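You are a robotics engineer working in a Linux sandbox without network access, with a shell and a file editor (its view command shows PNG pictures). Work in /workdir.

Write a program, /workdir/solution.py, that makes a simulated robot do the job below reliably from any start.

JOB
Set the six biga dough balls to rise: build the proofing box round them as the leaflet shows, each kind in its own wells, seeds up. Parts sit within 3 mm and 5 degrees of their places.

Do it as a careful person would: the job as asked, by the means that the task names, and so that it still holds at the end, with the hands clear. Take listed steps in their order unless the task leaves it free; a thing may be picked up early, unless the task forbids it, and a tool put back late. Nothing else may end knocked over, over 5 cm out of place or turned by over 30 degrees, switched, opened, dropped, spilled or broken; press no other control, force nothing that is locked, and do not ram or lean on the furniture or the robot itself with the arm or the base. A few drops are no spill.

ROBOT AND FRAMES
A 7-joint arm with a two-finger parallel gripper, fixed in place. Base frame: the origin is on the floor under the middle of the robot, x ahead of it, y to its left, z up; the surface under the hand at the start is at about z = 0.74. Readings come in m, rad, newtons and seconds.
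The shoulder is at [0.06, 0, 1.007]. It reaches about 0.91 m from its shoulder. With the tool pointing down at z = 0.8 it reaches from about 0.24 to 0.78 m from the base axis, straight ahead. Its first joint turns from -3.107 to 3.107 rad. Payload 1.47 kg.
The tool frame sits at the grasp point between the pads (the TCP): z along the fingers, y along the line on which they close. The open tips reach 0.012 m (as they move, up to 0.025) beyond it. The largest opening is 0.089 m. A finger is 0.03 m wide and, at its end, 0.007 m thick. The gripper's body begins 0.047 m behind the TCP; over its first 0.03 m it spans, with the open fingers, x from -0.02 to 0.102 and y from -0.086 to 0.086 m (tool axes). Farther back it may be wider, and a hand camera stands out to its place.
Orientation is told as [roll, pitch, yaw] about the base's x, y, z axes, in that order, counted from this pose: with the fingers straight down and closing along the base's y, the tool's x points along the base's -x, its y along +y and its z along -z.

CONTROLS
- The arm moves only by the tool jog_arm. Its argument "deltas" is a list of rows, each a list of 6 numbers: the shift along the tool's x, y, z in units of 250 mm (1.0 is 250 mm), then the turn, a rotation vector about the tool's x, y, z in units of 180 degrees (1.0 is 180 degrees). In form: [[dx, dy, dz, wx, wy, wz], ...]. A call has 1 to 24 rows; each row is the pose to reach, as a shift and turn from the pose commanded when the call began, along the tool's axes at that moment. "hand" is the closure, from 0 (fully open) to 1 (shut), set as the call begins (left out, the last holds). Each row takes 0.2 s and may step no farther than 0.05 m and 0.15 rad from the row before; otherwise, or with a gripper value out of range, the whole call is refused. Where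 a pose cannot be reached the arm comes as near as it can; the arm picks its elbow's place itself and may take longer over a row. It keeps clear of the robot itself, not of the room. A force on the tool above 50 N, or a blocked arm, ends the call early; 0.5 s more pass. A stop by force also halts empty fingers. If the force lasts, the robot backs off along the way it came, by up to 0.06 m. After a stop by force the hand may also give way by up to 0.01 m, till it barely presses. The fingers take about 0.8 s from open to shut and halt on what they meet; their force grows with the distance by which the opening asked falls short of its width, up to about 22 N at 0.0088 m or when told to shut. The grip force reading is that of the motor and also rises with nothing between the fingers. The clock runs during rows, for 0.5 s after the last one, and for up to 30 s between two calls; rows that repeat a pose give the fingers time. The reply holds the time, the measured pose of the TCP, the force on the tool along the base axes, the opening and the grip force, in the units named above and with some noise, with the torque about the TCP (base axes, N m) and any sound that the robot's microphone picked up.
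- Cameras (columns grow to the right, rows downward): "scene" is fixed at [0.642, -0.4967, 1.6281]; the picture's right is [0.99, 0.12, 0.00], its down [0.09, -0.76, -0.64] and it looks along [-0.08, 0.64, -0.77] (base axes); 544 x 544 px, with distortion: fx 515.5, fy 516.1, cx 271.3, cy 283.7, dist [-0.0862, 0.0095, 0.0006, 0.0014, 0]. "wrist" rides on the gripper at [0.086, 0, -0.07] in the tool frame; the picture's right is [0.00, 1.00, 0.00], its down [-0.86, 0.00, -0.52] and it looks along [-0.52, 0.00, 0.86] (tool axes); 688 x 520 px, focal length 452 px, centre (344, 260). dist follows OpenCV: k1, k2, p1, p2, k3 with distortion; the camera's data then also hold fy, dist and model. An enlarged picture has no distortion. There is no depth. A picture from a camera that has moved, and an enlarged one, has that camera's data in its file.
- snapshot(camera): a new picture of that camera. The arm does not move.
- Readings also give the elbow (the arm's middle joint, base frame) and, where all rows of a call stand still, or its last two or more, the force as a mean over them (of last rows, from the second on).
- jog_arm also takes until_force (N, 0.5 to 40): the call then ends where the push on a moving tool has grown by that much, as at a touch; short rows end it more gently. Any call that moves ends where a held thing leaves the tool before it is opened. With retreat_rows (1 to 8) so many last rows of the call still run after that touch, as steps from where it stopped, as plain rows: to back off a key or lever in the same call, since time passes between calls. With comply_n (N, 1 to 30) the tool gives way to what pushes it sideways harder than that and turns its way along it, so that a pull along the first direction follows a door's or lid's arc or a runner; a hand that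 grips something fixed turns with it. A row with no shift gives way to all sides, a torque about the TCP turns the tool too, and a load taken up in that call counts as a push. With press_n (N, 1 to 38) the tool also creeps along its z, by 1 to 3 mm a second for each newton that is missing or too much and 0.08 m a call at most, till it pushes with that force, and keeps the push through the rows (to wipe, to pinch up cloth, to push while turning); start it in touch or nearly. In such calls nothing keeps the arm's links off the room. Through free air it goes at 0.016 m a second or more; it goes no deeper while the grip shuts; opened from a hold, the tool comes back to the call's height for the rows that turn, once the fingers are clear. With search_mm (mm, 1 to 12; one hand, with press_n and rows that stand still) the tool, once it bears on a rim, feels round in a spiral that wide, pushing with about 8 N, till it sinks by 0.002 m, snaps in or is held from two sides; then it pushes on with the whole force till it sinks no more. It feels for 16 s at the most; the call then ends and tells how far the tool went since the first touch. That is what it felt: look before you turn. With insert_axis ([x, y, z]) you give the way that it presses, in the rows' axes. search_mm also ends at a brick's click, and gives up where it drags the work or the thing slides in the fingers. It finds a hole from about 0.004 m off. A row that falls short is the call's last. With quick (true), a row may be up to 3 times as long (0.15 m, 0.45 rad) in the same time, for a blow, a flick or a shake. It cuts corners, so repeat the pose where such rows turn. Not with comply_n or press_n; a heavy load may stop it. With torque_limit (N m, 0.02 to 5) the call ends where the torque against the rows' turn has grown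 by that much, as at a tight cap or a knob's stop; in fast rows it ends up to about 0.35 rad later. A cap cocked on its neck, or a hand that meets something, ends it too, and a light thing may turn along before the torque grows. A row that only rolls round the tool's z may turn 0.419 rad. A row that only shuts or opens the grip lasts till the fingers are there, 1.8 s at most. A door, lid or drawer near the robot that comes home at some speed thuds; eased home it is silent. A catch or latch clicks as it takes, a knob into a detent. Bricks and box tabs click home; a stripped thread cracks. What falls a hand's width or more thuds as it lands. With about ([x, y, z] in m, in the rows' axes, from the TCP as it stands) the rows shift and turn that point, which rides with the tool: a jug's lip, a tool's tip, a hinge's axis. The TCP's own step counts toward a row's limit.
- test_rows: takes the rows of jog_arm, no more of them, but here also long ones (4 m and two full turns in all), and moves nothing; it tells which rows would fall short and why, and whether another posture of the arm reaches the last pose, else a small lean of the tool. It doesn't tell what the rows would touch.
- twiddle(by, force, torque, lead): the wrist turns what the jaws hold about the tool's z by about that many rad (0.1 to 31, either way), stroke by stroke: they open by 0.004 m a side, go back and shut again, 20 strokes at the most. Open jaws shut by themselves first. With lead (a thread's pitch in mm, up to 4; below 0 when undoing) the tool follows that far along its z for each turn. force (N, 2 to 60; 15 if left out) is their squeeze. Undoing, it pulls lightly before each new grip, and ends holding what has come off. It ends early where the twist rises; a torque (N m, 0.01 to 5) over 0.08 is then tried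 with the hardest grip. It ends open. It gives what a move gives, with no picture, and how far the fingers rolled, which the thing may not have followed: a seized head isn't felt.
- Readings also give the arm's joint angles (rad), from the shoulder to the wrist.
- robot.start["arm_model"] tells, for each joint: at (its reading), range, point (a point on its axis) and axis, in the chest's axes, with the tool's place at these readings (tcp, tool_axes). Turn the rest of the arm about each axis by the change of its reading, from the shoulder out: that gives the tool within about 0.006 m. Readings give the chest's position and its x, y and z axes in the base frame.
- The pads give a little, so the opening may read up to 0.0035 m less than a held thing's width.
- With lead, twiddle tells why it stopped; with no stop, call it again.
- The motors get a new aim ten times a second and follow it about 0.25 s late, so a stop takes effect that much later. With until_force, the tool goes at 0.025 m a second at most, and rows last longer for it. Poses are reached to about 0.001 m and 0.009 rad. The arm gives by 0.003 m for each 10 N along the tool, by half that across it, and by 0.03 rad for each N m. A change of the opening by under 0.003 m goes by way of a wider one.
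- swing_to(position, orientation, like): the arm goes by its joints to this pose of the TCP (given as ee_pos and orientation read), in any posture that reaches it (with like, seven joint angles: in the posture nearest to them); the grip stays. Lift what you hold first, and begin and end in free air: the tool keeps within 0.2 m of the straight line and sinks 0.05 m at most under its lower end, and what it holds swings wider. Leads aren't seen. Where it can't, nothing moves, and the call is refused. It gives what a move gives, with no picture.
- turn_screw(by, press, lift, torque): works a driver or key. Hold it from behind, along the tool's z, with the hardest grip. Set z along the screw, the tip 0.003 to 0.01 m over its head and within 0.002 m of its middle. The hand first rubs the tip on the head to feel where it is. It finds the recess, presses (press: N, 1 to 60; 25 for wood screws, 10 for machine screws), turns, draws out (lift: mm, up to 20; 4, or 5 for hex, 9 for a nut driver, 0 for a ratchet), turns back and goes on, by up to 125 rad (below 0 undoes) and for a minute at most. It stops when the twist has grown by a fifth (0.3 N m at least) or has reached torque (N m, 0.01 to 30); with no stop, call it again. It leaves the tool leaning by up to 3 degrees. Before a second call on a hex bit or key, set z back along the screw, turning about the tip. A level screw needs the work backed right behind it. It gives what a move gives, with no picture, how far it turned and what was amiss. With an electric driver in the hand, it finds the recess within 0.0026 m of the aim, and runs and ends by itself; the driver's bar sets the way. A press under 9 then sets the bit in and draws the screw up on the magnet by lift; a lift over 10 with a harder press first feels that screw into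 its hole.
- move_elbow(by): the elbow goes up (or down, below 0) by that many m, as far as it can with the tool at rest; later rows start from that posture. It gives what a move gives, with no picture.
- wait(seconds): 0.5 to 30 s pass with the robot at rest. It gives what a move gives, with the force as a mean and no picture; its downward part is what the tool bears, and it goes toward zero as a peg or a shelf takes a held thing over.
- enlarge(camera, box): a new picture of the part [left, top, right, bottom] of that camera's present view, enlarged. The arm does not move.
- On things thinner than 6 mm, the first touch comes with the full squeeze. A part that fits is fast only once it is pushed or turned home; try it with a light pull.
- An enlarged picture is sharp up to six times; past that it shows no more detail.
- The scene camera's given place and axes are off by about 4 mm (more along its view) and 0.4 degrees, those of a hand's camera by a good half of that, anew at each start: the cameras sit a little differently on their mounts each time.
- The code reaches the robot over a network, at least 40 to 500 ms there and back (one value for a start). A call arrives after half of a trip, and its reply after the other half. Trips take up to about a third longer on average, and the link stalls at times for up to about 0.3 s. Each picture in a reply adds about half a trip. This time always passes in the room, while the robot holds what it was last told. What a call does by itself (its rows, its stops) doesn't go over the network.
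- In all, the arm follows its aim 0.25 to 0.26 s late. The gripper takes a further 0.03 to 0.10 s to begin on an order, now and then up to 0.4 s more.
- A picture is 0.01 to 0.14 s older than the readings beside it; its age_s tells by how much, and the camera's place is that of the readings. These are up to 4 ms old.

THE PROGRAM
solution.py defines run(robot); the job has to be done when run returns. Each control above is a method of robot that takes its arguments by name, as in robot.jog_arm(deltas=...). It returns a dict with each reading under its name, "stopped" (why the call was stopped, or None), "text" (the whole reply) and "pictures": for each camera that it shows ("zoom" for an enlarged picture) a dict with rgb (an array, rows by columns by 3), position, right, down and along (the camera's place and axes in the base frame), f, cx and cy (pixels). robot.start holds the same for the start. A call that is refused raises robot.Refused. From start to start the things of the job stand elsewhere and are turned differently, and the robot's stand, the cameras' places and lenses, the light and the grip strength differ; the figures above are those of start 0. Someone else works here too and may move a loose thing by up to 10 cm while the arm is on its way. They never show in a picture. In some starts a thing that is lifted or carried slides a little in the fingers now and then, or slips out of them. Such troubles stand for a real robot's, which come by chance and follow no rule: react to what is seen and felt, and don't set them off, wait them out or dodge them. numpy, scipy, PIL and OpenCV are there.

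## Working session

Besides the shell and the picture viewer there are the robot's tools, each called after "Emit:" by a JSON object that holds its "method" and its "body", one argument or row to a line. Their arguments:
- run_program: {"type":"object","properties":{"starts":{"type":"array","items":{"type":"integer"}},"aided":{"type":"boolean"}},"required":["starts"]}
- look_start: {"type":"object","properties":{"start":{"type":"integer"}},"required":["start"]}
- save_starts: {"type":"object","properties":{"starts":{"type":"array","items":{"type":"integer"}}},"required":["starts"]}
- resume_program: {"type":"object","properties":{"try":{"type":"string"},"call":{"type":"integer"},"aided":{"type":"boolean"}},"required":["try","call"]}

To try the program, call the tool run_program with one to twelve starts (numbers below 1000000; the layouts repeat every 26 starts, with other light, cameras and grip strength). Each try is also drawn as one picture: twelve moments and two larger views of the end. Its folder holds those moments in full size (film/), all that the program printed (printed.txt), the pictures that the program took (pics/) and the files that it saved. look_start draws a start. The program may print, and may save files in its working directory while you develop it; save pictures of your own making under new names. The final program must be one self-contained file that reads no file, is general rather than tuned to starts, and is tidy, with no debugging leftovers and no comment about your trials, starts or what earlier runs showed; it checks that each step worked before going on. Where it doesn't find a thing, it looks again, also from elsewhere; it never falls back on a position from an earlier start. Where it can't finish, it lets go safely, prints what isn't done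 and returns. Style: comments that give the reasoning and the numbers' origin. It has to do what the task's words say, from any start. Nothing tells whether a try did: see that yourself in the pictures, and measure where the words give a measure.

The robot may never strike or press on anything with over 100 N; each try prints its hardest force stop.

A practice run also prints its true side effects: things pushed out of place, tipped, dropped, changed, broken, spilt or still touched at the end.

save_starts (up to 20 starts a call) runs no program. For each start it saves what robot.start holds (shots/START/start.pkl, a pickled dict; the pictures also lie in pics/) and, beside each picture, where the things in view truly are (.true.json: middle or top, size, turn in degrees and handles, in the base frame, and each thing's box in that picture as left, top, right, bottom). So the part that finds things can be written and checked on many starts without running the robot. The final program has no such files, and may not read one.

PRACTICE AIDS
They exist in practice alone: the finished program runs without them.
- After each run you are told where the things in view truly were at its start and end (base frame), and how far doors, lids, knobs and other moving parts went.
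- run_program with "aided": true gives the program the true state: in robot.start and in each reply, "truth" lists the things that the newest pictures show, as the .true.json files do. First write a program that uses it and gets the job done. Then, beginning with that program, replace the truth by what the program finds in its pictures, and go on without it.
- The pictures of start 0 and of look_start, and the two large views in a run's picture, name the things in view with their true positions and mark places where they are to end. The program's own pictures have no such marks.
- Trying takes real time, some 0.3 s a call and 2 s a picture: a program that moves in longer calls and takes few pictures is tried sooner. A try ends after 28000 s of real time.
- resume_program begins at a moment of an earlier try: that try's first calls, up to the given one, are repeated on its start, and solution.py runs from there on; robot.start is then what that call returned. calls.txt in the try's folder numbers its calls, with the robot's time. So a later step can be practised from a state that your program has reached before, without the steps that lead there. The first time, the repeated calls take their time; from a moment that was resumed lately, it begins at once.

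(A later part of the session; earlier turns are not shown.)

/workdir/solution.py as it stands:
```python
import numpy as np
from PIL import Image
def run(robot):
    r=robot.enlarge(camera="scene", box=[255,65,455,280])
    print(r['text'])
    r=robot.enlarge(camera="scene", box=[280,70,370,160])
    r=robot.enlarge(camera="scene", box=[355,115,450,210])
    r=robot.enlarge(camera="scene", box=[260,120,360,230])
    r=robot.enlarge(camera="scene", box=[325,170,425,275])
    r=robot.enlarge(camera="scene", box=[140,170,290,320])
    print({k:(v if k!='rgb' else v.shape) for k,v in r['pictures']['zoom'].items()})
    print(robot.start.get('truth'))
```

View /workdir/v/a.png

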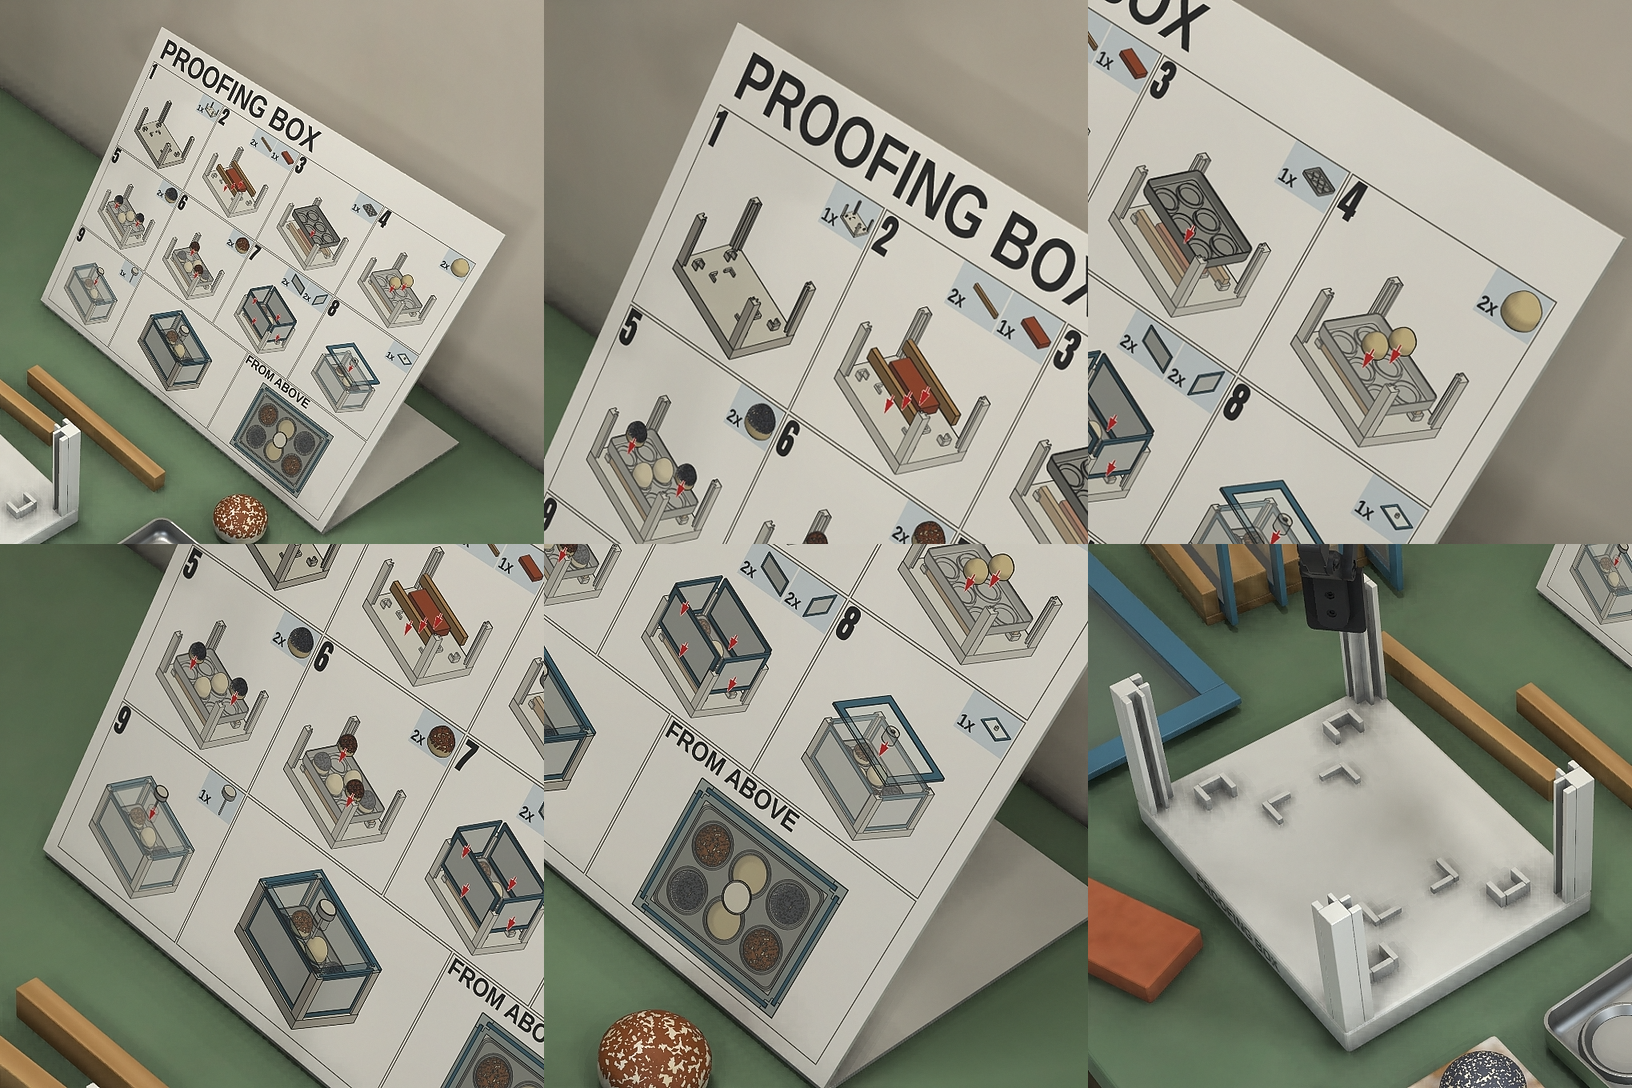

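View /workdir/runs/003_start0/film.png

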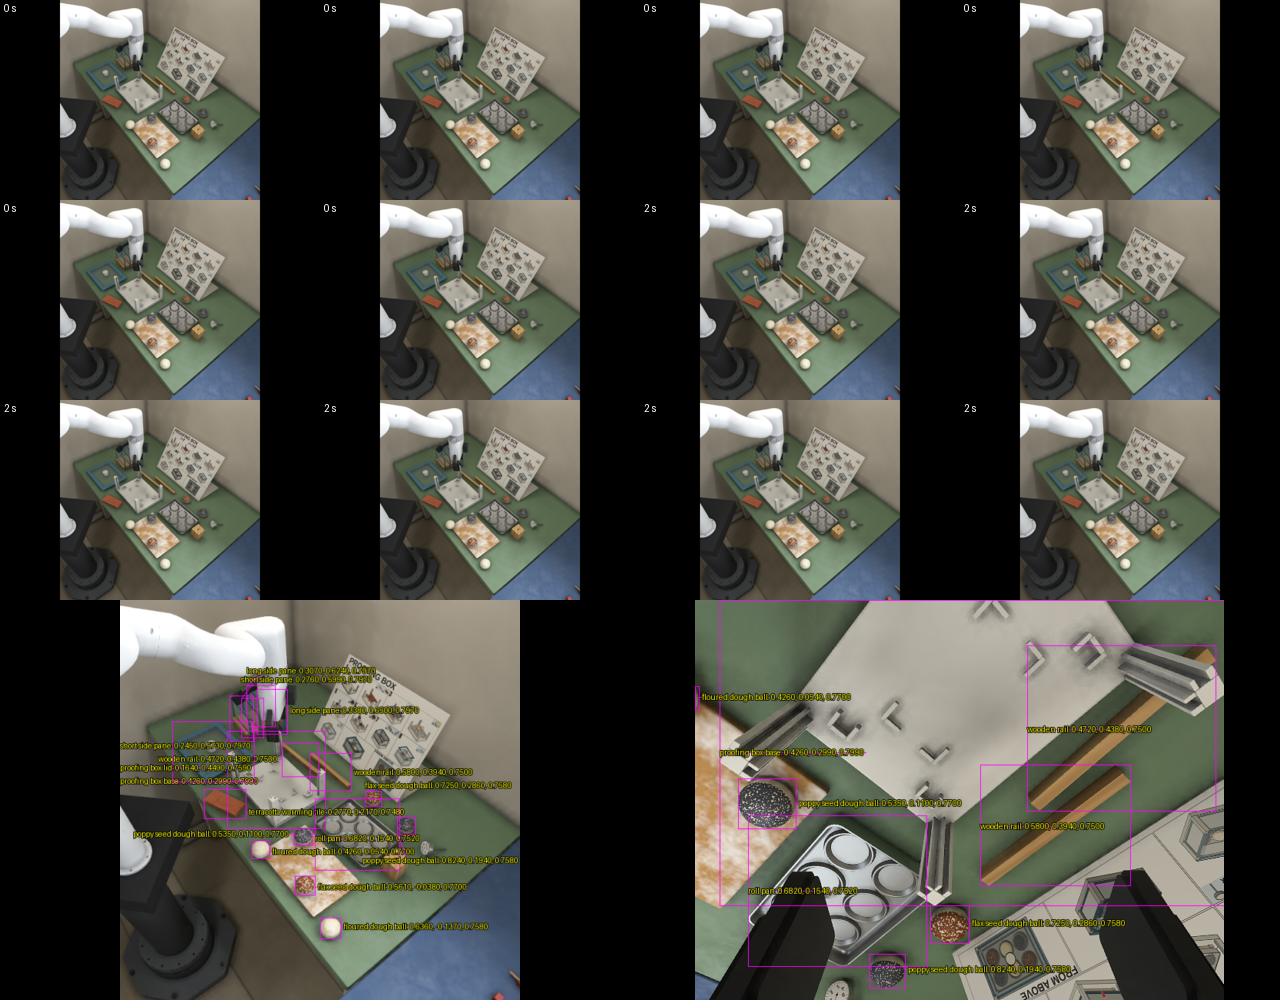

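```bash
cd /workdir; python3 -c "
import json,numpy as np,collections
names=collections.Counter()
for s in range(26):
    T={}
    for c in ['scene','wrist']:
        for t in json.load(open(f'shots/{s}/pics/000_{c}.true.json'))['things']:
            T[(t['name'],tuple(t['centre']))]=t
    for k,t in T.items():
        names[t['name']]+=1
        if set(t)-{'name','centre','size','yaw','tilt','foot_top_z','box'} : print(s,t)
        if 'therm' in t['name'] or 'block' in t['name'] or 'stand' in t['name']: print(s,t)
print(names)
for s in range(26):
    T={}
    for c in ['scene','wrist']:
        for t in json.load(open(f'shots/{s}/pics/000_{c}.true.json'))['things']:
            T[(t['name'],tuple(t['centre']))]=t
    T=list(T.values())
    b=[t for t in T if t['name']=='proofing box base'][0]
    print(s,'base',b['centre'],b['yaw'],'r %.2f'%np.hypot(*b['centre'][:2]), ' '.join('%s(%.2f,%.2f,%d)'%(t['name'].split()[-1],t['centre'][0],t['centre'][1],t['yaw']) for t in T if t['name'].split()[-1] in('tile','pan','lid','rail','pane')))
"
```

```text
4 {'name': 'dial thermometer', 'centre': [0.84, -0.004, 0.753], 'size': [0.042, 0.042, 0.072], 'yaw': 64.0, 'tilt': 72, 'foot_top_z': [0.72, 0.785], 'box': [352, 386, 391, 444]}
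22 {'name': 'dial thermometer', 'centre': [0.785, -0.325, 0.753], 'size': [0.042, 0.042, 0.072], 'yaw': -117.0, 'tilt': 72, 'foot_top_z': [0.717, 0.788], 'box': [246, 393, 287, 433]}
Counter({'wooden rail': 52, 'poppy seed dough ball': 52, 'flax seed dough ball': 52, 'long side pane': 52, 'floured dough ball': 51, 'short side pane': 51, 'proofing box base': 26, 'terracotta warming tile': 26, 'roll pan': 26, 'proofing box lid': 26, 'dial thermometer': 2})
0 base [0.426, 0.299, 0.799] -45.0 r 0.52 tile(0.28,0.22,157) pan(0.68,0.15,-42) rail(0.47,0.44,139) rail(0.58,0.39,-44) pane(0.24,0.57,-50) pane(0.28,0.60,-50) pane(0.31,0.62,-50) pane(0.34,0.65,-50) lid(0.16,0.45,-44)
1 base [0.474, -0.043, 0.799] -91.0 r 0.48 tile(0.32,0.03,-92) pan(0.65,-0.34,-174) rail(0.60,-0.04,-90) rail(0.65,-0.07,-102) pane(0.53,0.25,-97) pane(0.57,0.24,-97) pane(0.61,0.24,-97) pane(0.65,0.23,-97) lid(0.39,0.34,91)
2 base [0.463, 0.11, 0.799] -90.0 r 0.48 tile(0.32,0.09,-97) pan(0.57,-0.15,-80) rail(0.59,0.20,92) rail(0.65,0.16,-79) pane(0.51,0.42,-88) pane(0.55,0.42,-88) pane(0.59,0.42,-88) pane(0.63,0.42,-88) lid(0.38,0.40,-89)
3 base [0.461, 0.029, 0.799] -90.0 r 0.46 tile(0.30,0.01,-88) pan(0.55,-0.23,86) rail(0.60,0.02,96) rail(0.68,0.09,-80) pane(0.54,0.29,-64) pane(0.58,0.31,-64) pane(0.61,0.33,-64) pane(0.65,0.35,-64) lid(0.38,0.35,-93)
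4 base [0.468, 0.332, 0.799] -50.0 r 0.57 tile(0.28,0.29,128) pan(0.71,0.20,-41) rail(0.59,0.41,-46) rail(0.59,0.48,-48) pane(0.30,0.65,-62) pane(0.34,0.67,-62) pane(0.38,0.69,-62) lid(0.18,0.51,-40)
5 base [0.435, 0.26, 0.799] -40.0 r 0.51 tile(0.38,0.09,135) pan(0.73,0.16,-49) rail(0.52,0.38,125) rail(0.57,0.41,-45) pane(0.31,0.50,-41) pane(0.33,0.53,-41) pane(0.36,0.56,-41) pane(0.39,0.59,-41) lid(0.19,0.41,-43)
6 base [0.495, 0.262, 0.799] -53.0 r 0.56 tile(0.45,0.07,-51) pan(0.72,0.12,-41) rail(0.66,0.36,-44) rail(0.59,0.37,-45) pane(0.35,0.49,-29) pane(0.37,0.53,-29) pane(0.39,0.56,-29) pane(0.41,0.60,-29) lid(0.20,0.39,-49)
7 base [0.463, -0.09, 0.799] -90.0 r 0.47 tile(0.31,-0.11,-116) pan(0.54,-0.37,-93) rail(0.61,-0.04,-93) rail(0.66,-0.12,-84) pane(0.53,0.20,-77) pane(0.56,0.21,-77) pane(0.60,0.22,-77) pane(0.64,0.23,-77) lid(0.38,0.20,-88)
8 base [0.462, 0.264, 0.799] -45.0 r 0.53 tile(0.34,0.18,-53) pan(0.72,0.18,-43) rail(0.55,0.37,-42) rail(0.58,0.44,-59) pane(0.32,0.56,-44) pane(0.35,0.59,-44) pane(0.38,0.61,-44) pane(0.40,0.64,-44) lid(0.17,0.45,-47)
9 base [0.388, 0.35, 0.799] -46.0 r 0.52 tile(0.27,0.26,-50) pan(0.64,0.20,-45) rail(0.50,0.41,-46) rail(0.49,0.51,138) pane(0.24,0.62,-54) pane(0.27,0.65,-54) pane(0.31,0.67,-54) pane(0.34,0.69,-54) lid(0.12,0.53,137)
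10 base [0.468, 0.044, 0.799] -85.0 r 0.47 tile(0.30,0.05,-102) pan(0.55,-0.27,-90) rail(0.60,0.01,-87) rail(0.66,-0.01,96) pane(0.54,0.30,-93) pane(0.58,0.29,-93) pane(0.62,0.29,-93) pane(0.66,0.29,-93) lid(0.40,0.39,89)
11 base [0.386, 0.365, 0.799] -44.0 r 0.53 tile(0.28,0.23,-29) pan(0.65,0.24,-67) rail(0.50,0.42,-46) rail(0.48,0.53,-36) pane(0.24,0.61,-29) pane(0.26,0.64,-29) pane(0.28,0.68,-29) pane(0.30,0.71,-29) lid(0.11,0.50,-50)
12 base [0.405, 0.299, 0.799] -43.0 r 0.50 tile(0.29,0.20,-53) pan(0.68,0.15,-51) rail(0.54,0.35,-51) rail(0.62,0.39,-51) pane(0.27,0.58,-56) pane(0.30,0.60,-56) pane(0.34,0.62,-56) pane(0.37,0.65,-56) lid(0.14,0.50,-53)
13 base [0.522, 0.076, 0.799] -93.0 r 0.53 tile(0.36,0.08,-83) pan(0.68,-0.21,-13) rail(0.65,0.04,-88) rail(0.69,0.00,92) pane(0.58,0.32,-77) pane(0.62,0.33,-77) pane(0.66,0.34,-77) pane(0.70,0.35,-77) lid(0.44,0.41,-88)
14 base [0.461, -0.061, 0.799] -92.0 r 0.47 tile(0.31,-0.03,82) pan(0.58,-0.36,-7) rail(0.58,-0.15,-90) rail(0.65,-0.04,-75) pane(0.56,0.20,-65) pane(0.59,0.21,-65) pane(0.63,0.23,-65) pane(0.67,0.25,-65) lid(0.36,0.21,-90)
15 base [0.467, -0.044, 0.799] -97.0 r 0.47 tile(0.31,-0.04,-93) pan(0.56,-0.30,-95) rail(0.61,-0.07,-88) rail(0.65,-0.06,-94) pane(0.53,0.20,-82) pane(0.57,0.21,-82) pane(0.61,0.21,-82) pane(0.65,0.22,-82) lid(0.39,0.27,-92)
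16 base [0.444, 0.294, 0.799] -44.0 r 0.53 tile(0.41,0.12,128) pan(0.69,0.19,43) rail(0.59,0.35,-30) rail(0.50,0.54,131) pane(0.28,0.53,-45) pane(0.31,0.56,-45) pane(0.34,0.58,-45) pane(0.36,0.61,-45) lid(0.18,0.45,-46)
17 base [0.398, 0.337, 0.799] -47.0 r 0.52 tile(0.27,0.22,-44) pan(0.68,0.20,-138) rail(0.50,0.42,-43) rail(0.58,0.41,-45) pane(0.22,0.59,-30) pane(0.24,0.62,-30) pane(0.26,0.66,-30) pane(0.28,0.69,-30) lid(0.14,0.45,-46)
18 base [0.423, 0.382, 0.799] -43.0 r 0.57 tile(0.32,0.24,-49) pan(0.69,0.23,-49) rail(0.48,0.52,-42) rail(0.53,0.54,140) pane(0.27,0.62,-26) pane(0.29,0.65,-26) pane(0.30,0.69,-26) pane(0.32,0.72,-26) lid(0.14,0.52,-49)
19 base [0.426, 0.299, 0.799] -45.0 r 0.52 tile(0.27,0.23,-31) pan(0.70,0.20,-39) rail(0.55,0.38,122) rail(0.26,0.36,44) pane(0.28,0.57,-17) pane(0.29,0.60,-17) pane(0.30,0.64,-17) pane(0.31,0.68,-17) lid(0.12,0.46,-49)
20 base [0.422, 0.365, 0.799] -44.0 r 0.56 tile(0.28,0.28,-49) pan(0.70,0.23,-45) rail(0.52,0.46,-51) rail(0.57,0.55,-38) pane(0.27,0.60,-37) pane(0.29,0.64,-37) pane(0.32,0.67,-37) pane(0.34,0.70,-37) lid(0.14,0.52,-42)
21 base [0.519, 0.067, 0.799] -88.0 r 0.52 tile(0.34,0.06,-91) pan(0.59,-0.22,-92) rail(0.65,0.12,-87) rail(0.69,0.06,-90) pane(0.57,0.39,-82) pane(0.61,0.40,-82) pane(0.65,0.40,-82) pane(0.69,0.41,-82) lid(0.43,0.37,-93)
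22 base [0.474, -0.027, 0.799] -89.0 r 0.47 tile(0.32,0.02,94) pan(0.55,-0.30,-89) rail(0.60,-0.05,-90) rail(0.65,-0.01,78) pane(0.51,0.22,-87) pane(0.55,0.23,-87) pane(0.59,0.23,-87) pane(0.63,0.23,-87) lid(0.38,0.29,-91)
23 base [0.32, 0.405, 0.799] -45.0 r 0.52 tile(0.16,0.34,122) pan(0.62,0.29,-46) rail(0.39,0.54,137) rail(0.48,0.55,-47) pane(0.20,0.66,-33) pane(0.22,0.69,-33) pane(0.24,0.72,-33) pane(0.26,0.76,-33) lid(0.04,0.58,-57)
24 base [0.409, 0.323, 0.799] -43.0 r 0.52 tile(0.28,0.22,155) pan(0.65,0.20,-46) rail(0.52,0.38,-45) rail(0.60,0.40,-37) pane(0.26,0.56,-56) pane(0.30,0.58,-56) pane(0.33,0.60,-56) pane(0.36,0.63,-56) lid(0.13,0.45,-48)
25 base [0.305, 0.42, 0.799] -47.0 r 0.52 tile(0.20,0.32,-54) pan(0.58,0.30,138) rail(0.41,0.52,-45) rail(0.41,0.61,-41) pane(0.13,0.67,-43) pane(0.16,0.70,-43) pane(0.18,0.73,-43) pane(0.21,0.76,-43) lid(0.03,0.57,-45)
```

```bash
cd /workdir; mkdir -p dev; cat > dev/explore_head.py <<'E'
import numpy as np, time, pickle
from scipy.spatial.transform import Rotation as Rot
R0=np.diag([-1.,1.,-1.])
def Rz(a): return Rot.from_euler('z',a).as_matrix()
def pose(r): return np.array(r['ee_pos']), Rot.from_euler('xyz',r['orientation']).as_matrix()@R0
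class A:
    def __init__(s,robot):
        s.rb=robot; s.r=robot.start; s.p,s.R=pose(s.r)
    def rows(s,p,R,via=None):
        rv=Rot.from_matrix(s.R.T@R).as_rotvec() if via is None else via
        d=s.R.T@(p-s.p)
        n=max(1,int(np.ceil(max(np.linalg.norm(d)/0.04,np.linalg.norm(rv)/0.14))))
        return [list(np.r_[d*k/n/0.25,rv*k/n/np.pi]) for k in range(1,n+1)]
    def go(s,p,R,**kw):
        p=np.array(p,float)
        rows=s.rows(p,R)+[]
        rows.append(rows[-1])
        t=time.time()
        s.r=s.rb.jog_arm(deltas=rows[:24],**kw)
        s.p,s.R=p,R
        pm,Rm=pose(s.r)
        print('go',len(rows),np.round((pm-p)*1e3,1),np.round(Rot.from_matrix(Rm@R.T).as_rotvec()*1e3,1),s.r['stopped'],list(s.r.get('pictures',{})),s.r['joint angles'],s.r['force'],'%.1f'%(time.time()-t))
        return s.r
E
cat dev/explore_head.py > solution.py; cat >> solution.py <<'E'
def run(robot):
    a=A(robot)
    tr=robot.start['truth']
    b=[t for t in tr if t['name']=='proofing box base'][0]
    c=np.array(b['centre']); yaw=np.radians(b['yaw'])
    r=a.go(a.p+[0,0,0.05],a.R)
    print(r['text']); print(r.keys())
    for y in [-0.8,-2.35,-3.9]:
        R=Rz(y)@R0
        # camera looks at the centre
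        al=R@np.array([-0.52,0,0.86]); cam=np.array([c[0],c[1],0.76])-al*0.36
        p=cam-R@np.array([0.086,0,-0.07])
        a.go(p,R)
        r=robot.snapshot(camera='wrist')
    print(r['text'])
    r=robot.swing_to(position=[0.4,0.2,1.1],orientation=[0,0,-1.5])
    print(r['text'])
    r=robot.test_rows(deltas=[[0,0,0,0,0,0.5],[2,0,0,0,0,0.5],[-3,0,0,0,0,0.5]])
    print(r)
    r=robot.jog_arm(deltas=[[0]*6]*3,hand=1.0); print(r['text'])
    r=robot.snapshot(camera='wrist')
    for h in [0.9,0.8,0.6,0.4,0.2]:
        r=robot.jog_arm(deltas=[[0]*6],hand=h); print(h,r['finger_gap'],r['gripper_force'],r['clock'])
E
```

```text
(no output)
```

Emit:
{"method": "run_program", "body": {
  "starts": [0],
  "aided": true
}}

```text
start 0: the program ran to its end; ended at 24 s after 16 calls; force stops 0; side effects: none; picture: runs/004_start0/film.png
truly, at the start (base frame, m): proofing box base middle [0.426, 0.299, 0.799], turned -45.0 degrees; terracotta warming tile middle [0.277, 0.217, 0.748], turned 157.0 degrees; roll pan middle [0.682, 0.154, 0.752], turned -42.0 degrees; wooden rail middle [0.472, 0.438, 0.75], turned 139.0 degrees; wooden rail middle [0.58, 0.394, 0.75], turned -44.0 degrees; floured dough ball middle [0.426, 0.054, 0.77], turned -169.0 degrees; floured dough ball middle [0.636, -0.137, 0.758], turned 97.0 degrees; poppy seed dough ball middle [0.824, 0.194, 0.758], turned 147.0 degrees; poppy seed dough ball middle [0.535, 0.11, 0.77], turned -45.0 degrees; flax seed dough ball middle [0.561, -0.038, 0.77], turned -15.0 degrees; flax seed dough ball middle [0.725, 0.286, 0.758], turned 23.0 degrees; short side pane middle [0.245, 0.573, 0.797], turned -50.0 degrees; short side pane middle [0.276, 0.599, 0.797], turned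 -50.0 degrees; long side pane middle [0.307, 0.624, 0.797], turned -50.0 degrees; long side pane middle [0.338, 0.65, 0.797], turned -50.0 degrees; proofing box lid middle [0.164, 0.449, 0.759], turned -44.0 degrees
truly, at the end (base frame, m): proofing box base middle [0.426, 0.299, 0.799], turned -45.0 degrees; terracotta warming tile middle [0.277, 0.217, 0.748], turned 157.0 degrees; roll pan middle [0.682, 0.154, 0.752], turned -42.0 degrees; wooden rail middle [0.472, 0.438, 0.75], turned 139.0 degrees; wooden rail middle [0.58, 0.394, 0.75], turned -44.0 degrees; floured dough ball middle [0.426, 0.054, 0.77], turned -169.0 degrees; floured dough ball middle [0.636, -0.137, 0.758], turned 97.0 degrees; poppy seed dough ball middle [0.824, 0.194, 0.758], turned 147.0 degrees; poppy seed dough ball middle [0.535, 0.11, 0.77], turned -45.0 degrees; flax seed dough ball middle [0.561, -0.038, 0.77], turned -15.0 degrees; flax seed dough ball middle [0.725, 0.286, 0.758], turned 23.0 degrees; short side pane middle [0.245, 0.573, 0.797], turned -50.0 degrees; short side pane middle [0.276, 0.599, 0.797], turned -50.0 degrees; long side pane middle [0.307, 0.624, 0.797], turned -50.0 degrees; long side pane middle [0.338, 0.65, 0.797], turned -50.0 degrees; proofing box lid middle [0.164, 0.449, 0.759], turned -44.0 degrees
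'name': 'wooden rail', 'centre': [0.472, 0.438, 0.75], 'size': [0.192, 0.014, 0.02], 'yaw': 139.0, 'tilt': 0, 'foot_top_z': [0.74, 0.76]}, {'name': 'wooden rail', 'centre': [0.58, 0.394, 0.75], 'size': [0.192, 0.014, 0.02], 'yaw': -44.0, 'tilt': 0, 'foot_top_z': [0.74, 0.76]}, {'name': 'floured dough ball', 'centre': [0.426, 0.054, 0.77], 'size': [0.048, 0.048, 0.036], 'yaw': -169.0, 'tilt': 0, 'foot_top_z': [0.752, 0.788]}, {'name': 'floured dough ball', 'centre': [0.636, -0.137, 0.758], 'size': [0.048, 0.048, 0.036], 'yaw': 97.0, 'tilt': 0, 'foot_top_z': [0.74, 0.776]}, {'name': 'poppy seed dough ball', 'centre': [0.824, 0.194, 0.758], 'size': [0.048, 0.048, 0.036], 'yaw': 147.0, 'tilt': 0, 'foot_top_z': [0.74, 0.776]}, {'name': 'poppy seed dough ball', 'centre': [0.535, 0.11, 0.77], 'size': [0.048, 0.048, 0.036], 'yaw': -45.0, 'tilt': 0, 'foot_top_z': [0.752, 0.788]}, {'name': 'flax seed dough ball', 'centre': [0.561, -0.038, 0.77], 'size': [0.048, 0.048, 0.036], 'yaw': -15.0, 'tilt': 0, 'foot_top_z': [0.752, 0.788]}, {'name': 'flax seed dough ball', 'centre': [0.725, 0.286, 0.758], 'size': [0.048, 0.048, 0.036], 'yaw': 23.0, 'tilt': 0, 'foot_top_z': [0.74, 0.776]}, {'name': 'short side pane', 'centre': [0.245, 0.573, 0.797], 'size': [0.157, 0.005, 0.098], 'yaw': -50.0, 'tilt': 1, 'foot_top_z': [0.748, 0.846]}, {'name': 'short side pane', 'centre': [0.276, 0.599, 0.797], 'size': [0.157, 0.005, 0.098], 'yaw': -50.0, 'tilt': 1, 'foot_top_z': [0.748, 0.846]}, {'name': 'long side pane', 'centre': [0.307, 0.624, 0.797], 'size': [0.217, 0.005, 0.098], 'yaw': -50.0, 'tilt': 1, 'foot_top_z': [0.748, 0.846]}, {'name': 'long side pane', 'centre': [0.338, 0.65, 0.797], 'size': [0.217, 0.005, 0.098], 'yaw': -50.0, 'tilt': 1, 'foot_top_z': [0.748, 0.846]}, {'name': 'proofing box lid',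 'centre': [0.164, 0.449, 0.759], 'size': [0.246, 0.186, 0.037], 'yaw': -44.0, 'tilt': 0, 'foot_top_z': [0.74, 0.777]}], 'pictures': {}}
clock: 16.9
ee_pos: [0.3997, 0.2004, 1.1]
orientation: [0.002, 0.0, -1.497]
force: [0.8, 0.0, -0.5]
mean force: [-0.12, -0.01, -0.13]
moment: [-0.04, 0.01, -0.01]
finger_gap: 0.0
gripper_force: 16.6
joint angles: [2.011, -0.756, -0.974, 1.904, -0.611, 1.696, -0.541]
elbow: [0.1774, -0.1457, 1.24]
joints allow a turn about the tool's z of: [4.014, -2.967]
chest position: [-0.0001, -0.0, 1.0071]
chest axes: [[1.0, 0.0, 0.0], [0.0, 1.0, 0.0], [0.0, 0.0, 1.0]]
0.9 0.0082 0.1 18.4
0.8 0.018 0.2 19.6
0.6 0.036 0.0 21.0
0.4 0.0527 0.1 22.2
0.2 0.071 0.1 23.5
```

```bash
cd /workdir; cut -c1-400 runs/004_start0/printed.txt | head -90; ls runs/004_start0/pics; cat runs/004_start0/calls.txt
```

```text
go 3 [-0.8  0.2 -1. ] [0. 0. 0.] None [] [0.583, 0.019, 0.087, 1.806, -0.002, 1.314, -2.471] [-0.2, 0.5, 0.2] 1.3
clock: 1.3
ee_pos: [0.4408, 0.3007, 1.0404]
orientation: [0.0, 0.0, 0.0]
force: [-0.2, 0.5, 0.2]
moment: [0.0, 0.01, 0.02]
finger_gap: 0.0888
gripper_force: 0.1
joint angles: [0.583, 0.019, 0.087, 1.806, -0.002, 1.314, -2.471]
elbow: [0.1084, 0.0367, 1.3014]
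joints allow a turn about the tool's z of: [5.411, -0.524]
chest position: [-0.0001, -0.0, 1.0071]
chest axes: [[1.0, 0.0, 0.0], [0.0, 1.0, 0.0], [0.0, 0.0, 1.0]]
dict_keys(['stopped', 'text', 'clock', 'ee_pos', 'orientation', 'force', 'moment', 'finger_gap', 'gripper_force', 'joint angles', 'elbow', "joints allow a turn about the tool's z of", 'chest position', 'chest axes', 'truth', 'pictures'])
go 7 [ 0.1 -0.3 -1.2] [ 2.2  2.1 -1. ] None [] [0.688, -0.003, 0.209, 1.953, 0.003, 1.19, -1.445] [-0.1, -0.7, 0.6] 2.1
go 13 [ 0.9 -1.   0.3] [ 2.8  2.8 -3. ] None [] [0.654, 0.339, 0.054, 1.51, -0.016, 1.295, -0.079] [-0.3, 0.0, 0.1] 3.2
go 13 [-0.8  0.7  0. ] [ 5.  -0.6 -4.2] None [] [0.607, 0.065, -0.129, 1.871, 0.014, 1.204, 1.236] [0.1, -0.3, 0.0] 3.4
taken
clock: 14.5
ee_pos: [0.3997, 0.2002, 1.0996]
orientation: [0.002, 0.0, -1.495]
force: [0.3, 0.1, -0.4]
moment: [-0.04, -0.03, 0.03]
finger_gap: 0.0888
gripper_force: 0.0
joint angles: [2.011, -0.757, -0.976, 1.904, -0.611, 1.696, -0.543]
elbow: [0.1774, -0.1457, 1.24]
chest position: [-0.0001, -0.0, 1.0071]
chest axes: [[1.0, 0.0, 0.0], [0.0, 1.0, 0.0], [0.0, 0.0, 1.0]]
{'stopped': None, 'text': 'would fall short: row 2, 3 (row 2: the arm is stretched; short by 0.156 m and 0.0 rad; no clear posture reaches the last pose from here; it does with the tool turned by [-0.349, -0.401, 0.0] rad about the base axes)', 'would fall short': 'row 2, 3 (row 2: the arm is stretched; short by 0.156 m and 0.0 rad; no clear posture reaches the last pose from here; it does with th
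clock: 16.9
ee_pos: [0.3997, 0.2004, 1.1]
orientation: [0.002, 0.0, -1.497]
force: [0.8, 0.0, -0.5]
mean force: [-0.12, -0.01, -0.13]
moment: [-0.04, 0.01, -0.01]
finger_gap: 0.0
gripper_force: 16.6
joint angles: [2.011, -0.756, -0.974, 1.904, -0.611, 1.696, -0.541]
elbow: [0.1774, -0.1457, 1.24]
joints allow a turn about the tool's z of: [4.014, -2.967]
chest position: [-0.0001, -0.0, 1.0071]
chest axes: [[1.0, 0.0, 0.0], [0.0, 1.0, 0.0], [0.0, 0.0, 1.0]]
0.9 0.0082 0.1 18.4
0.8 0.018 0.2 19.6
0.6 0.036 0.0 21.0
0.4 0.0527 0.1 22.2
0.2 0.071 0.1 23.5
000_scene.json
000_scene.png
000_wrist.json
000_wrist.png
003_wrist.json
003_wrist.png
006_wrist.json
006_wrist.png
008_wrist.json
008_wrist.png
013_wrist.json
013_wrist.png
1 1.3 s jog_arm
2 3.5 s jog_arm
3 3.8 s snapshot
4 7.3 s jog_arm
5 7.7 s snapshot
6 11.2 s jog_arm
7 11.5 s snapshot
8 14.5 s swing_to
9 14.8 s test_rows
10 16.9 s jog_arm
11 17.2 s snapshot
12 18.4 s jog_arm
13 19.6 s jog_arm
14 21.0 s jog_arm
15 22.2 s jog_arm
16 23.5 s jog_arm
```

```bash
cd /workdir; cat > dev/mont.py <<'E'
import sys
from PIL import Image, ImageDraw
def mont(fs,out,cols=2,scale=1.0):
    ims=[Image.open(f).convert('RGB') if isinstance(f,str) else Image.fromarray(f) for f in fs]
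    ims=[i.resize((int(i.width*scale),int(i.height*scale)),Image.LANCZOS) for i in ims]
    w=max(i.width for i in ims);h=max(i.height for i in ims)
    W=Image.new('RGB',(w*min(cols,len(ims)),h*((len(ims)+cols-1)//cols)))
    for k,i in enumerate(ims):
        if isinstance(fs[k],str): ImageDraw.Draw(i).text((3,3),fs[k].split('/')[-1],fill='red')
        W.paste(i,((k%cols)*w,(k//cols)*h))
    W.save(out)
if __name__=='__main__':
    mont(sys.argv[3:],'v/a.png',int(sys.argv[1]),float(sys.argv[2]))
E
python3 dev/mont.py 2 1 runs/004_start0/pics/{003,006,008,013}_wrist.png; cat runs/004_start0/pics/*wrist.json
```

```text
{"position": [0.3563, 0.3003, 1.0621], "right": [0.0016, 1.0, 0.0005], "down": [0.8562, -0.0016, 0.5166], "along": [0.5166, -0.0005, -0.8562], "f": 451.7, "cx": 344.0, "cy": 260.0, "age_s": 0.044}{"position": [0.2971, 0.432, 1.0694], "right": [0.7193, 0.6947, 0.0005], "down": [0.5959, -0.6174, 0.5136], "along": [0.3571, -0.3692, -0.858], "f": 451.7, "cx": 344.0, "cy": 260.0, "age_s": 0.048}{"position": [0.5592, 0.4303, 1.0709], "right": [0.7091, -0.7051, -0.0039], "down": [-0.6024, -0.6087, 0.5164], "along": [-0.3665, -0.3638, -0.8563], "f": 451.7, "cx": 344.0, "cy": 260.0, "age_s": 0.049}{"position": [0.5613, 0.171, 1.07], "right": [-0.6907, -0.7231, -0.0031], "down": [-0.6187, 0.5887, 0.5201], "along": [-0.3742, 0.3612, -0.854], "f": 451.7, "cx": 344.0, "cy": 260.0, "age_s": 0.046}{"position": [0.394, 0.2853, 1.1709], "right": [0.9974, 0.0719, 0.0017], "down": [0.0607, -0.8544, 0.5161], "along": [0.0385, -0.5147, -0.8566], "f": 451.7, "cx": 344.0, "cy": 260.0, "age_s": 0.052}
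```

View /workdir/v/a.png

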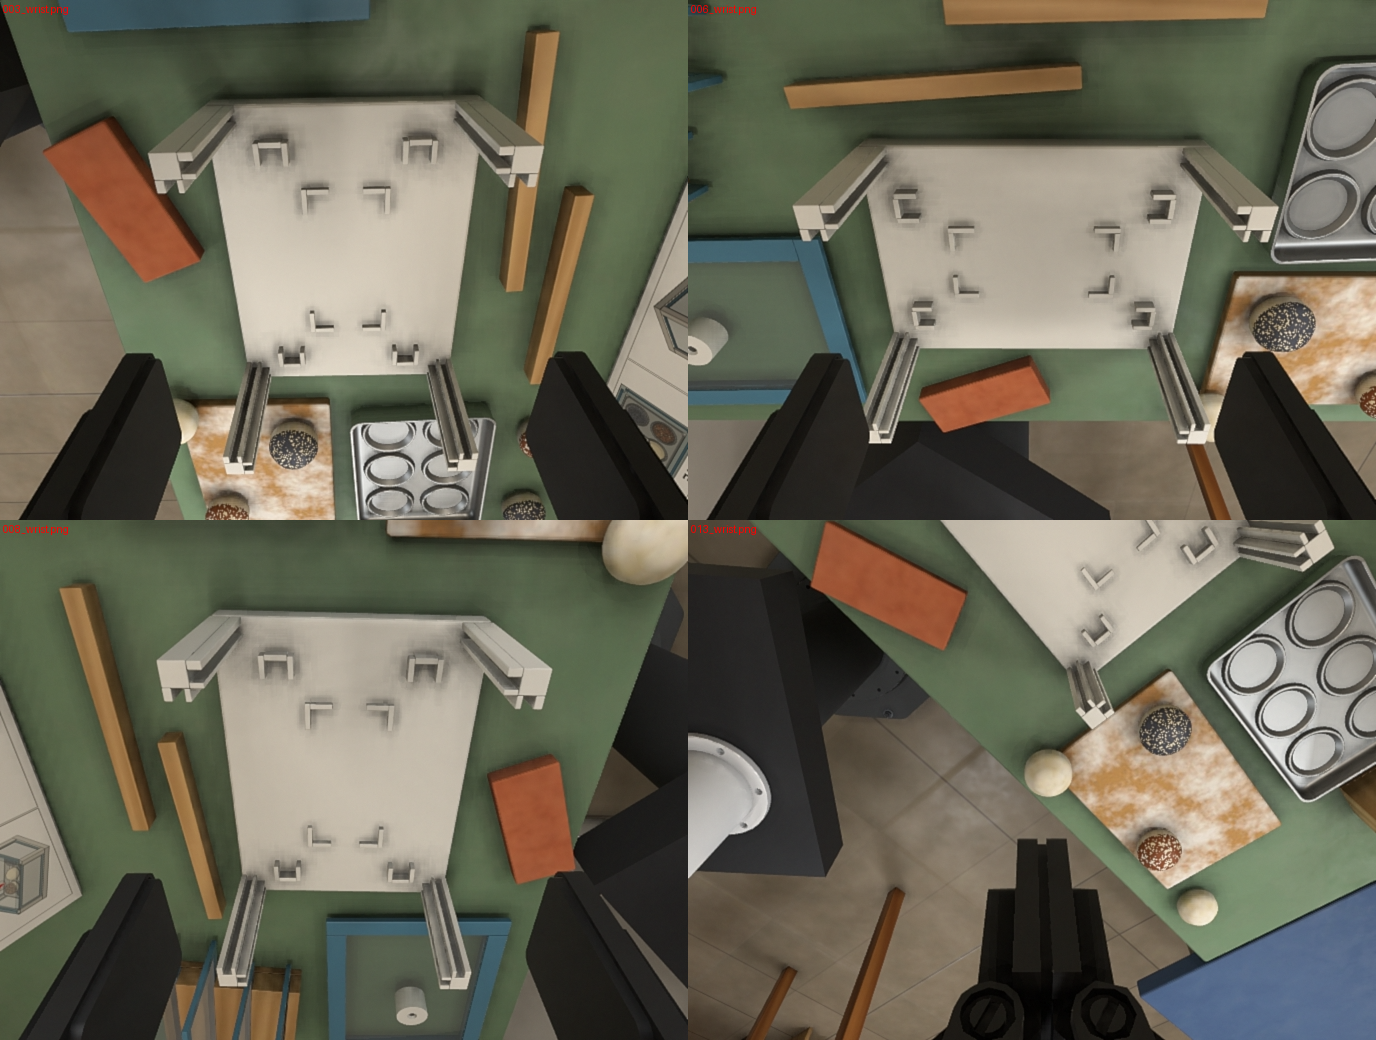

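```bash
cd /workdir; cat >> dev/explore_head.py <<'E'
def Ry(a): return Rot.from_euler('y',a).as_matrix()
def look(a,c,yaw,elev,dist,zooms=()):
    """camera looks at c; elev = degrees of the line of sight from straight down"""
    R=Rz(yaw)@Ry(np.radians(31.1-elev))@R0
    al=R@np.array([-0.5166,0,0.8562]); cam=np.array(c)-al*dist
    p=cam-R@np.array([0.086,0,-0.07])
    if np.linalg.norm(p[:2]-a.p[:2])>0.05 and min(p[2],a.p[2])<0.95:
        a.go(np.r_[a.p[:2],max(0.96,a.p[2])],a.R); a.go(np.r_[p[:2],max(0.96,p[2])],R)
    a.go(p,R)
    a.rb.wait(seconds=0.5)
    r=a.rb.snapshot(camera='wrist')
    for z in zooms: a.rb.enlarge(camera='wrist',box=z)
    return r
def proj(pic,P):
    d=np.array(P)-pic['position']; z=d@pic['along']
    return np.array([pic['cx']+pic['f']*(d@pic['right'])/z,pic['cy']+pic['f']*(d@pic['down'])/z])
def zoom(a,pic,P,w):
    u,v=proj(pic,P); u=np.clip(u,w,688-w); v=np.clip(v,w*0.756,520-w*0.756)
    return a.rb.enlarge(camera='wrist',box=[int(u-w),int(v-w*0.756),int(u+w),int(v+w*0.756)])
E
cat dev/explore_head.py > solution.py; cat >> solution.py <<'E'
def run(robot):
    a=A(robot)
    tr=robot.start['truth']
    def T(n,k=0):
        b=[t for t in tr if t['name']==n][k]; return np.array(b['centre']),np.radians(b['yaw'])
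    c,y=T('proofing box base'); Z=[172,130,516,390]
    for k in range(4):
        yy=y-k*np.pi/2+(0 if k<3 else 0.3)
        r=look(a,[c[0],c[1],0.79],yy,10,0.30)
        if k<2:
            for sx,sy in [(1,1),(-1,-1)]:
                zoom(a,r['pictures']['wrist'],c+Rz(y)@[sx*.113,sy*.083,0.059],60)
            zoom(a,r['pictures']['wrist'],c+Rz(y)@[.08,.04,-0.04],70)
    c,y=T('proofing box lid')
    look(a,c,-3.9,5,0.28); look(a,c,-2.3,50,0.28,[Z]); look(a,c,-0.8,30,0.28,[[272,200,416,310]])
    c,y=T('short side pane',1); c=c+[0.015,0.012,0]
    look(a,c,y,15,0.28,[Z]);look(a,c,y+np.pi/2-0.3,55,0.33,[Z]);look(a,c,y+0.6,40,0.33,[Z])
    c,y=T('roll pan')
    look(a,c,y,5,0.26,[Z]);look(a,c,y-np.pi/2,5,0.26); look(a,c,y,55,0.28,[Z]); look(a,c,y-np.pi/2,45,0.28)
    c=np.array([0.85,0.09,0.75])
    look(a,c,-0.5,45,0.30,[Z]);
    c,y=T('flax seed dough ball',0)
    look(a,c,-1.5,65,0.24,[[272,200,416,310]]);look(a,c,-1.5,5,0.24,[[272,200,416,310]])
    look(a,[0.66,0.48,0.85],0.785-0.4,60,0.38,[[100,60,400,290],[300,60,600,290],[100,230,400,460],[300,230,600,460]])
E
```

```text
(no output)
```

Emit:
{"method": "run_program", "body": {
  "starts": [0],
  "aided": true
}}

```text
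start 0: the program ran to its end; ended at 123 s after 96 calls; force stops 0; side effects: none; picture: runs/005_start0/film.png
truly, at the start (base frame, m): proofing box base middle [0.426, 0.299, 0.799], turned -45.0 degrees; terracotta warming tile middle [0.277, 0.217, 0.748], turned 157.0 degrees; roll pan middle [0.682, 0.154, 0.752], turned -42.0 degrees; wooden rail middle [0.472, 0.438, 0.75], turned 139.0 degrees; wooden rail middle [0.58, 0.394, 0.75], turned -44.0 degrees; floured dough ball middle [0.426, 0.054, 0.77], turned -169.0 degrees; floured dough ball middle [0.636, -0.137, 0.758], turned 97.0 degrees; poppy seed dough ball middle [0.824, 0.194, 0.758], turned 147.0 degrees; poppy seed dough ball middle [0.535, 0.11, 0.77], turned -45.0 degrees; flax seed dough ball middle [0.561, -0.038, 0.77], turned -15.0 degrees; flax seed dough ball middle [0.725, 0.286, 0.758], turned 23.0 degrees; short side pane middle [0.245, 0.573, 0.797], turned -50.0 degrees; short side pane middle [0.276, 0.599, 0.797], turned -50.0 degrees; long side pane middle [0.307, 0.624, 0.797], turned -50.0 degrees; long side pane middle [0.338, 0.65, 0.797], turned -50.0 degrees; proofing box lid middle [0.164, 0.449, 0.759], turned -44.0 degrees
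truly, at the end (base frame, m): proofing box base middle [0.426, 0.299, 0.799], turned -45.0 degrees; terracotta warming tile middle [0.277, 0.217, 0.748], turned 157.0 degrees; roll pan middle [0.682, 0.154, 0.752], turned -42.0 degrees; wooden rail middle [0.472, 0.438, 0.75], turned 139.0 degrees; wooden rail middle [0.58, 0.394, 0.75], turned -44.0 degrees; floured dough ball middle [0.426, 0.054, 0.77], turned -169.0 degrees; floured dough ball middle [0.636, -0.137, 0.758], turned 97.0 degrees; poppy seed dough ball middle [0.824, 0.194, 0.758], turned 147.0 degrees; poppy seed dough ball middle [0.535, 0.11, 0.77], turned -45.0 degrees; flax seed dough ball middle [0.561, -0.038, 0.77], turned -15.0 degrees; flax seed dough ball middle [0.725, 0.286, 0.758], turned 23.0 degrees; short side pane middle [0.245, 0.573, 0.797], turned -50.0 degrees; short side pane middle [0.276, 0.599, 0.797], turned -50.0 degrees; long side pane middle [0.307, 0.624, 0.797], turned -50.0 degrees; long side pane middle [0.338, 0.65, 0.797], turned -50.0 degrees; proofing box lid middle [0.164, 0.449, 0.759], turned -44.0 degrees
one [] [-0.271, 1.333, 1.566, 0.733, -0.998, 1.876, -1.866] [1.2, -0.3, -0.4] 2.3
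go 13 [-30.7  27.9   1.1] [-16.8 -29.3  23.4] None [] [-0.991, 1.201, 1.578, 1.932, -1.288, 0.988, 0.077] [0.4, -0.1, 1.0] 2.6
go 3 [-32.8  30.1   0.4] [-15.3 -30.6  23.4] None [] [-0.995, 1.162, 1.674, 1.892, -1.211, 1.073, 0.058] [0.5, -0.3, 0.4] 1.2
go 14 [-34.4  27.5  -3.3] [-16.9 -35.6  26.1] None [] [-0.447, 0.908, 1.567, 1.768, -1.337, 1.627, -1.14] [-1.7, 0.0, -0.2] 2.7
go 3 [-31.2  25.7  -4.5] [-17.6 -36.3  24.1] None [] [-0.428, 0.991, 1.45, 1.848, -1.442, 1.527, -1.054] [0.4, -1.1, -0.1] 1.8
go 3 [-33.6  27.7  -2.6] [-14.9 -36.   26.9] None [] [-0.445, 0.906, 1.566, 1.766, -1.335, 1.625, -1.141] [0.5, 0.0, 0.2] 1.5
go 13 [-84.   33.7  -0.2] [-80.5 -32.1 504.7] None [] [0.365, 1.189, 1.098, 0.333, -1.262, 1.972, -0.745] [0.2, -0.4, -0.4] 3.0
go 3 [-81.9  29.2   1.7] [-85.  -31.9 505.3] None [] [0.138, 1.107, 1.0, 0.787, -1.072, 1.765, -0.576] [-0.5, -0.5, 1.0] 2.0
go 3 [-85.   32.1   1.6] [-83.2 -33.  507.3] None [] [0.295, 1.108, 0.944, 0.499, -1.066, 1.906, -0.698] [-0.1, 0.1, 0.6] 1.4
go 14 [-43.6  45.5   7.9] [-85.8 -35.9 507.1] None [] [-0.435, 0.944, 1.314, 1.346, -1.171, 1.349, -2.314] [0.2, -0.4, -0.4] 3.2
go 3 [-41.9  41.8   9. ] [-85.8 -35.8 505.1] None [] [-0.459, 0.997, 1.292, 1.414, -1.232, 1.283, -2.272] [-0.8, -1.0, -0.1] 1.8
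go 3 [-43.5  44.8   8.3] [-85.8 -35.9 507.1] None [] [-0.436, 0.944, 1.316, 1.347, -1.173, 1.349, -2.314] [0.0, -0.5, -0.3] 1.8
go 9 [ 18.1 -42.4  11.6] [-84.6 -31.7 506. ] None [] [-1.147, 0.412, 1.595, 2.103, -1.182, 1.267, -1.185] [-0.2, 0.4, -0.6] 3.1
go 4 [ 23.2 -48.6  12.3] [-85.8 -31.4 508.4] None [] [-0.899, 0.555, 1.288, 2.166, -1.405, 1.204, -0.99] [0.9, -0.1, 0.2] 2.5
go 4 [ 17.1 -40.8  13.8] [-85.3 -33.  509.6] None [] [-1.161, 0.4, 1.607, 2.107, -1.175, 1.258, -1.19] [0.2, 1.1, 0.3] 1.8
go 9 [ 80.9 -19.5  24.8] [-84.6 -32.3 505.1] None [] [-0.801, 1.03, 1.304, 0.967, -0.641, 1.826, -1.962] [0.3, 0.1, -0.7] 2.4
go 3 [ 84.6 -23.4  24. ] [-85.5 -32.7 505.1] None [] [-0.859, 1.094, 1.309, 1.086, -0.693, 1.721, -1.953] [0.6, 0.2, 0.2] 2.1
go 3 [ 81.6 -18.3  24.6] [-85.5 -32.7 505.1] None [] [-0.799, 1.033, 1.311, 0.965, -0.649, 1.826, -1.958] [0.4, -0.4, -0.2] 1.6
go 16 [-130.9 -128.3  -18.6] [-87.9 -31.  509. ] None [] [-1.265, 1.098, 2.314, 2.621, -1.084, 1.141, -2.461] [0.2, -0.3, -0.2] 4.8
go 2 [-130.5 -128.5  -18.6] [-87.2 -30.3 507.5] None [] [-1.265, 1.1, 2.314, 2.621, -1.084, 1.141, -2.461] [-0.1, -0.5, -0.1] 2.0
```

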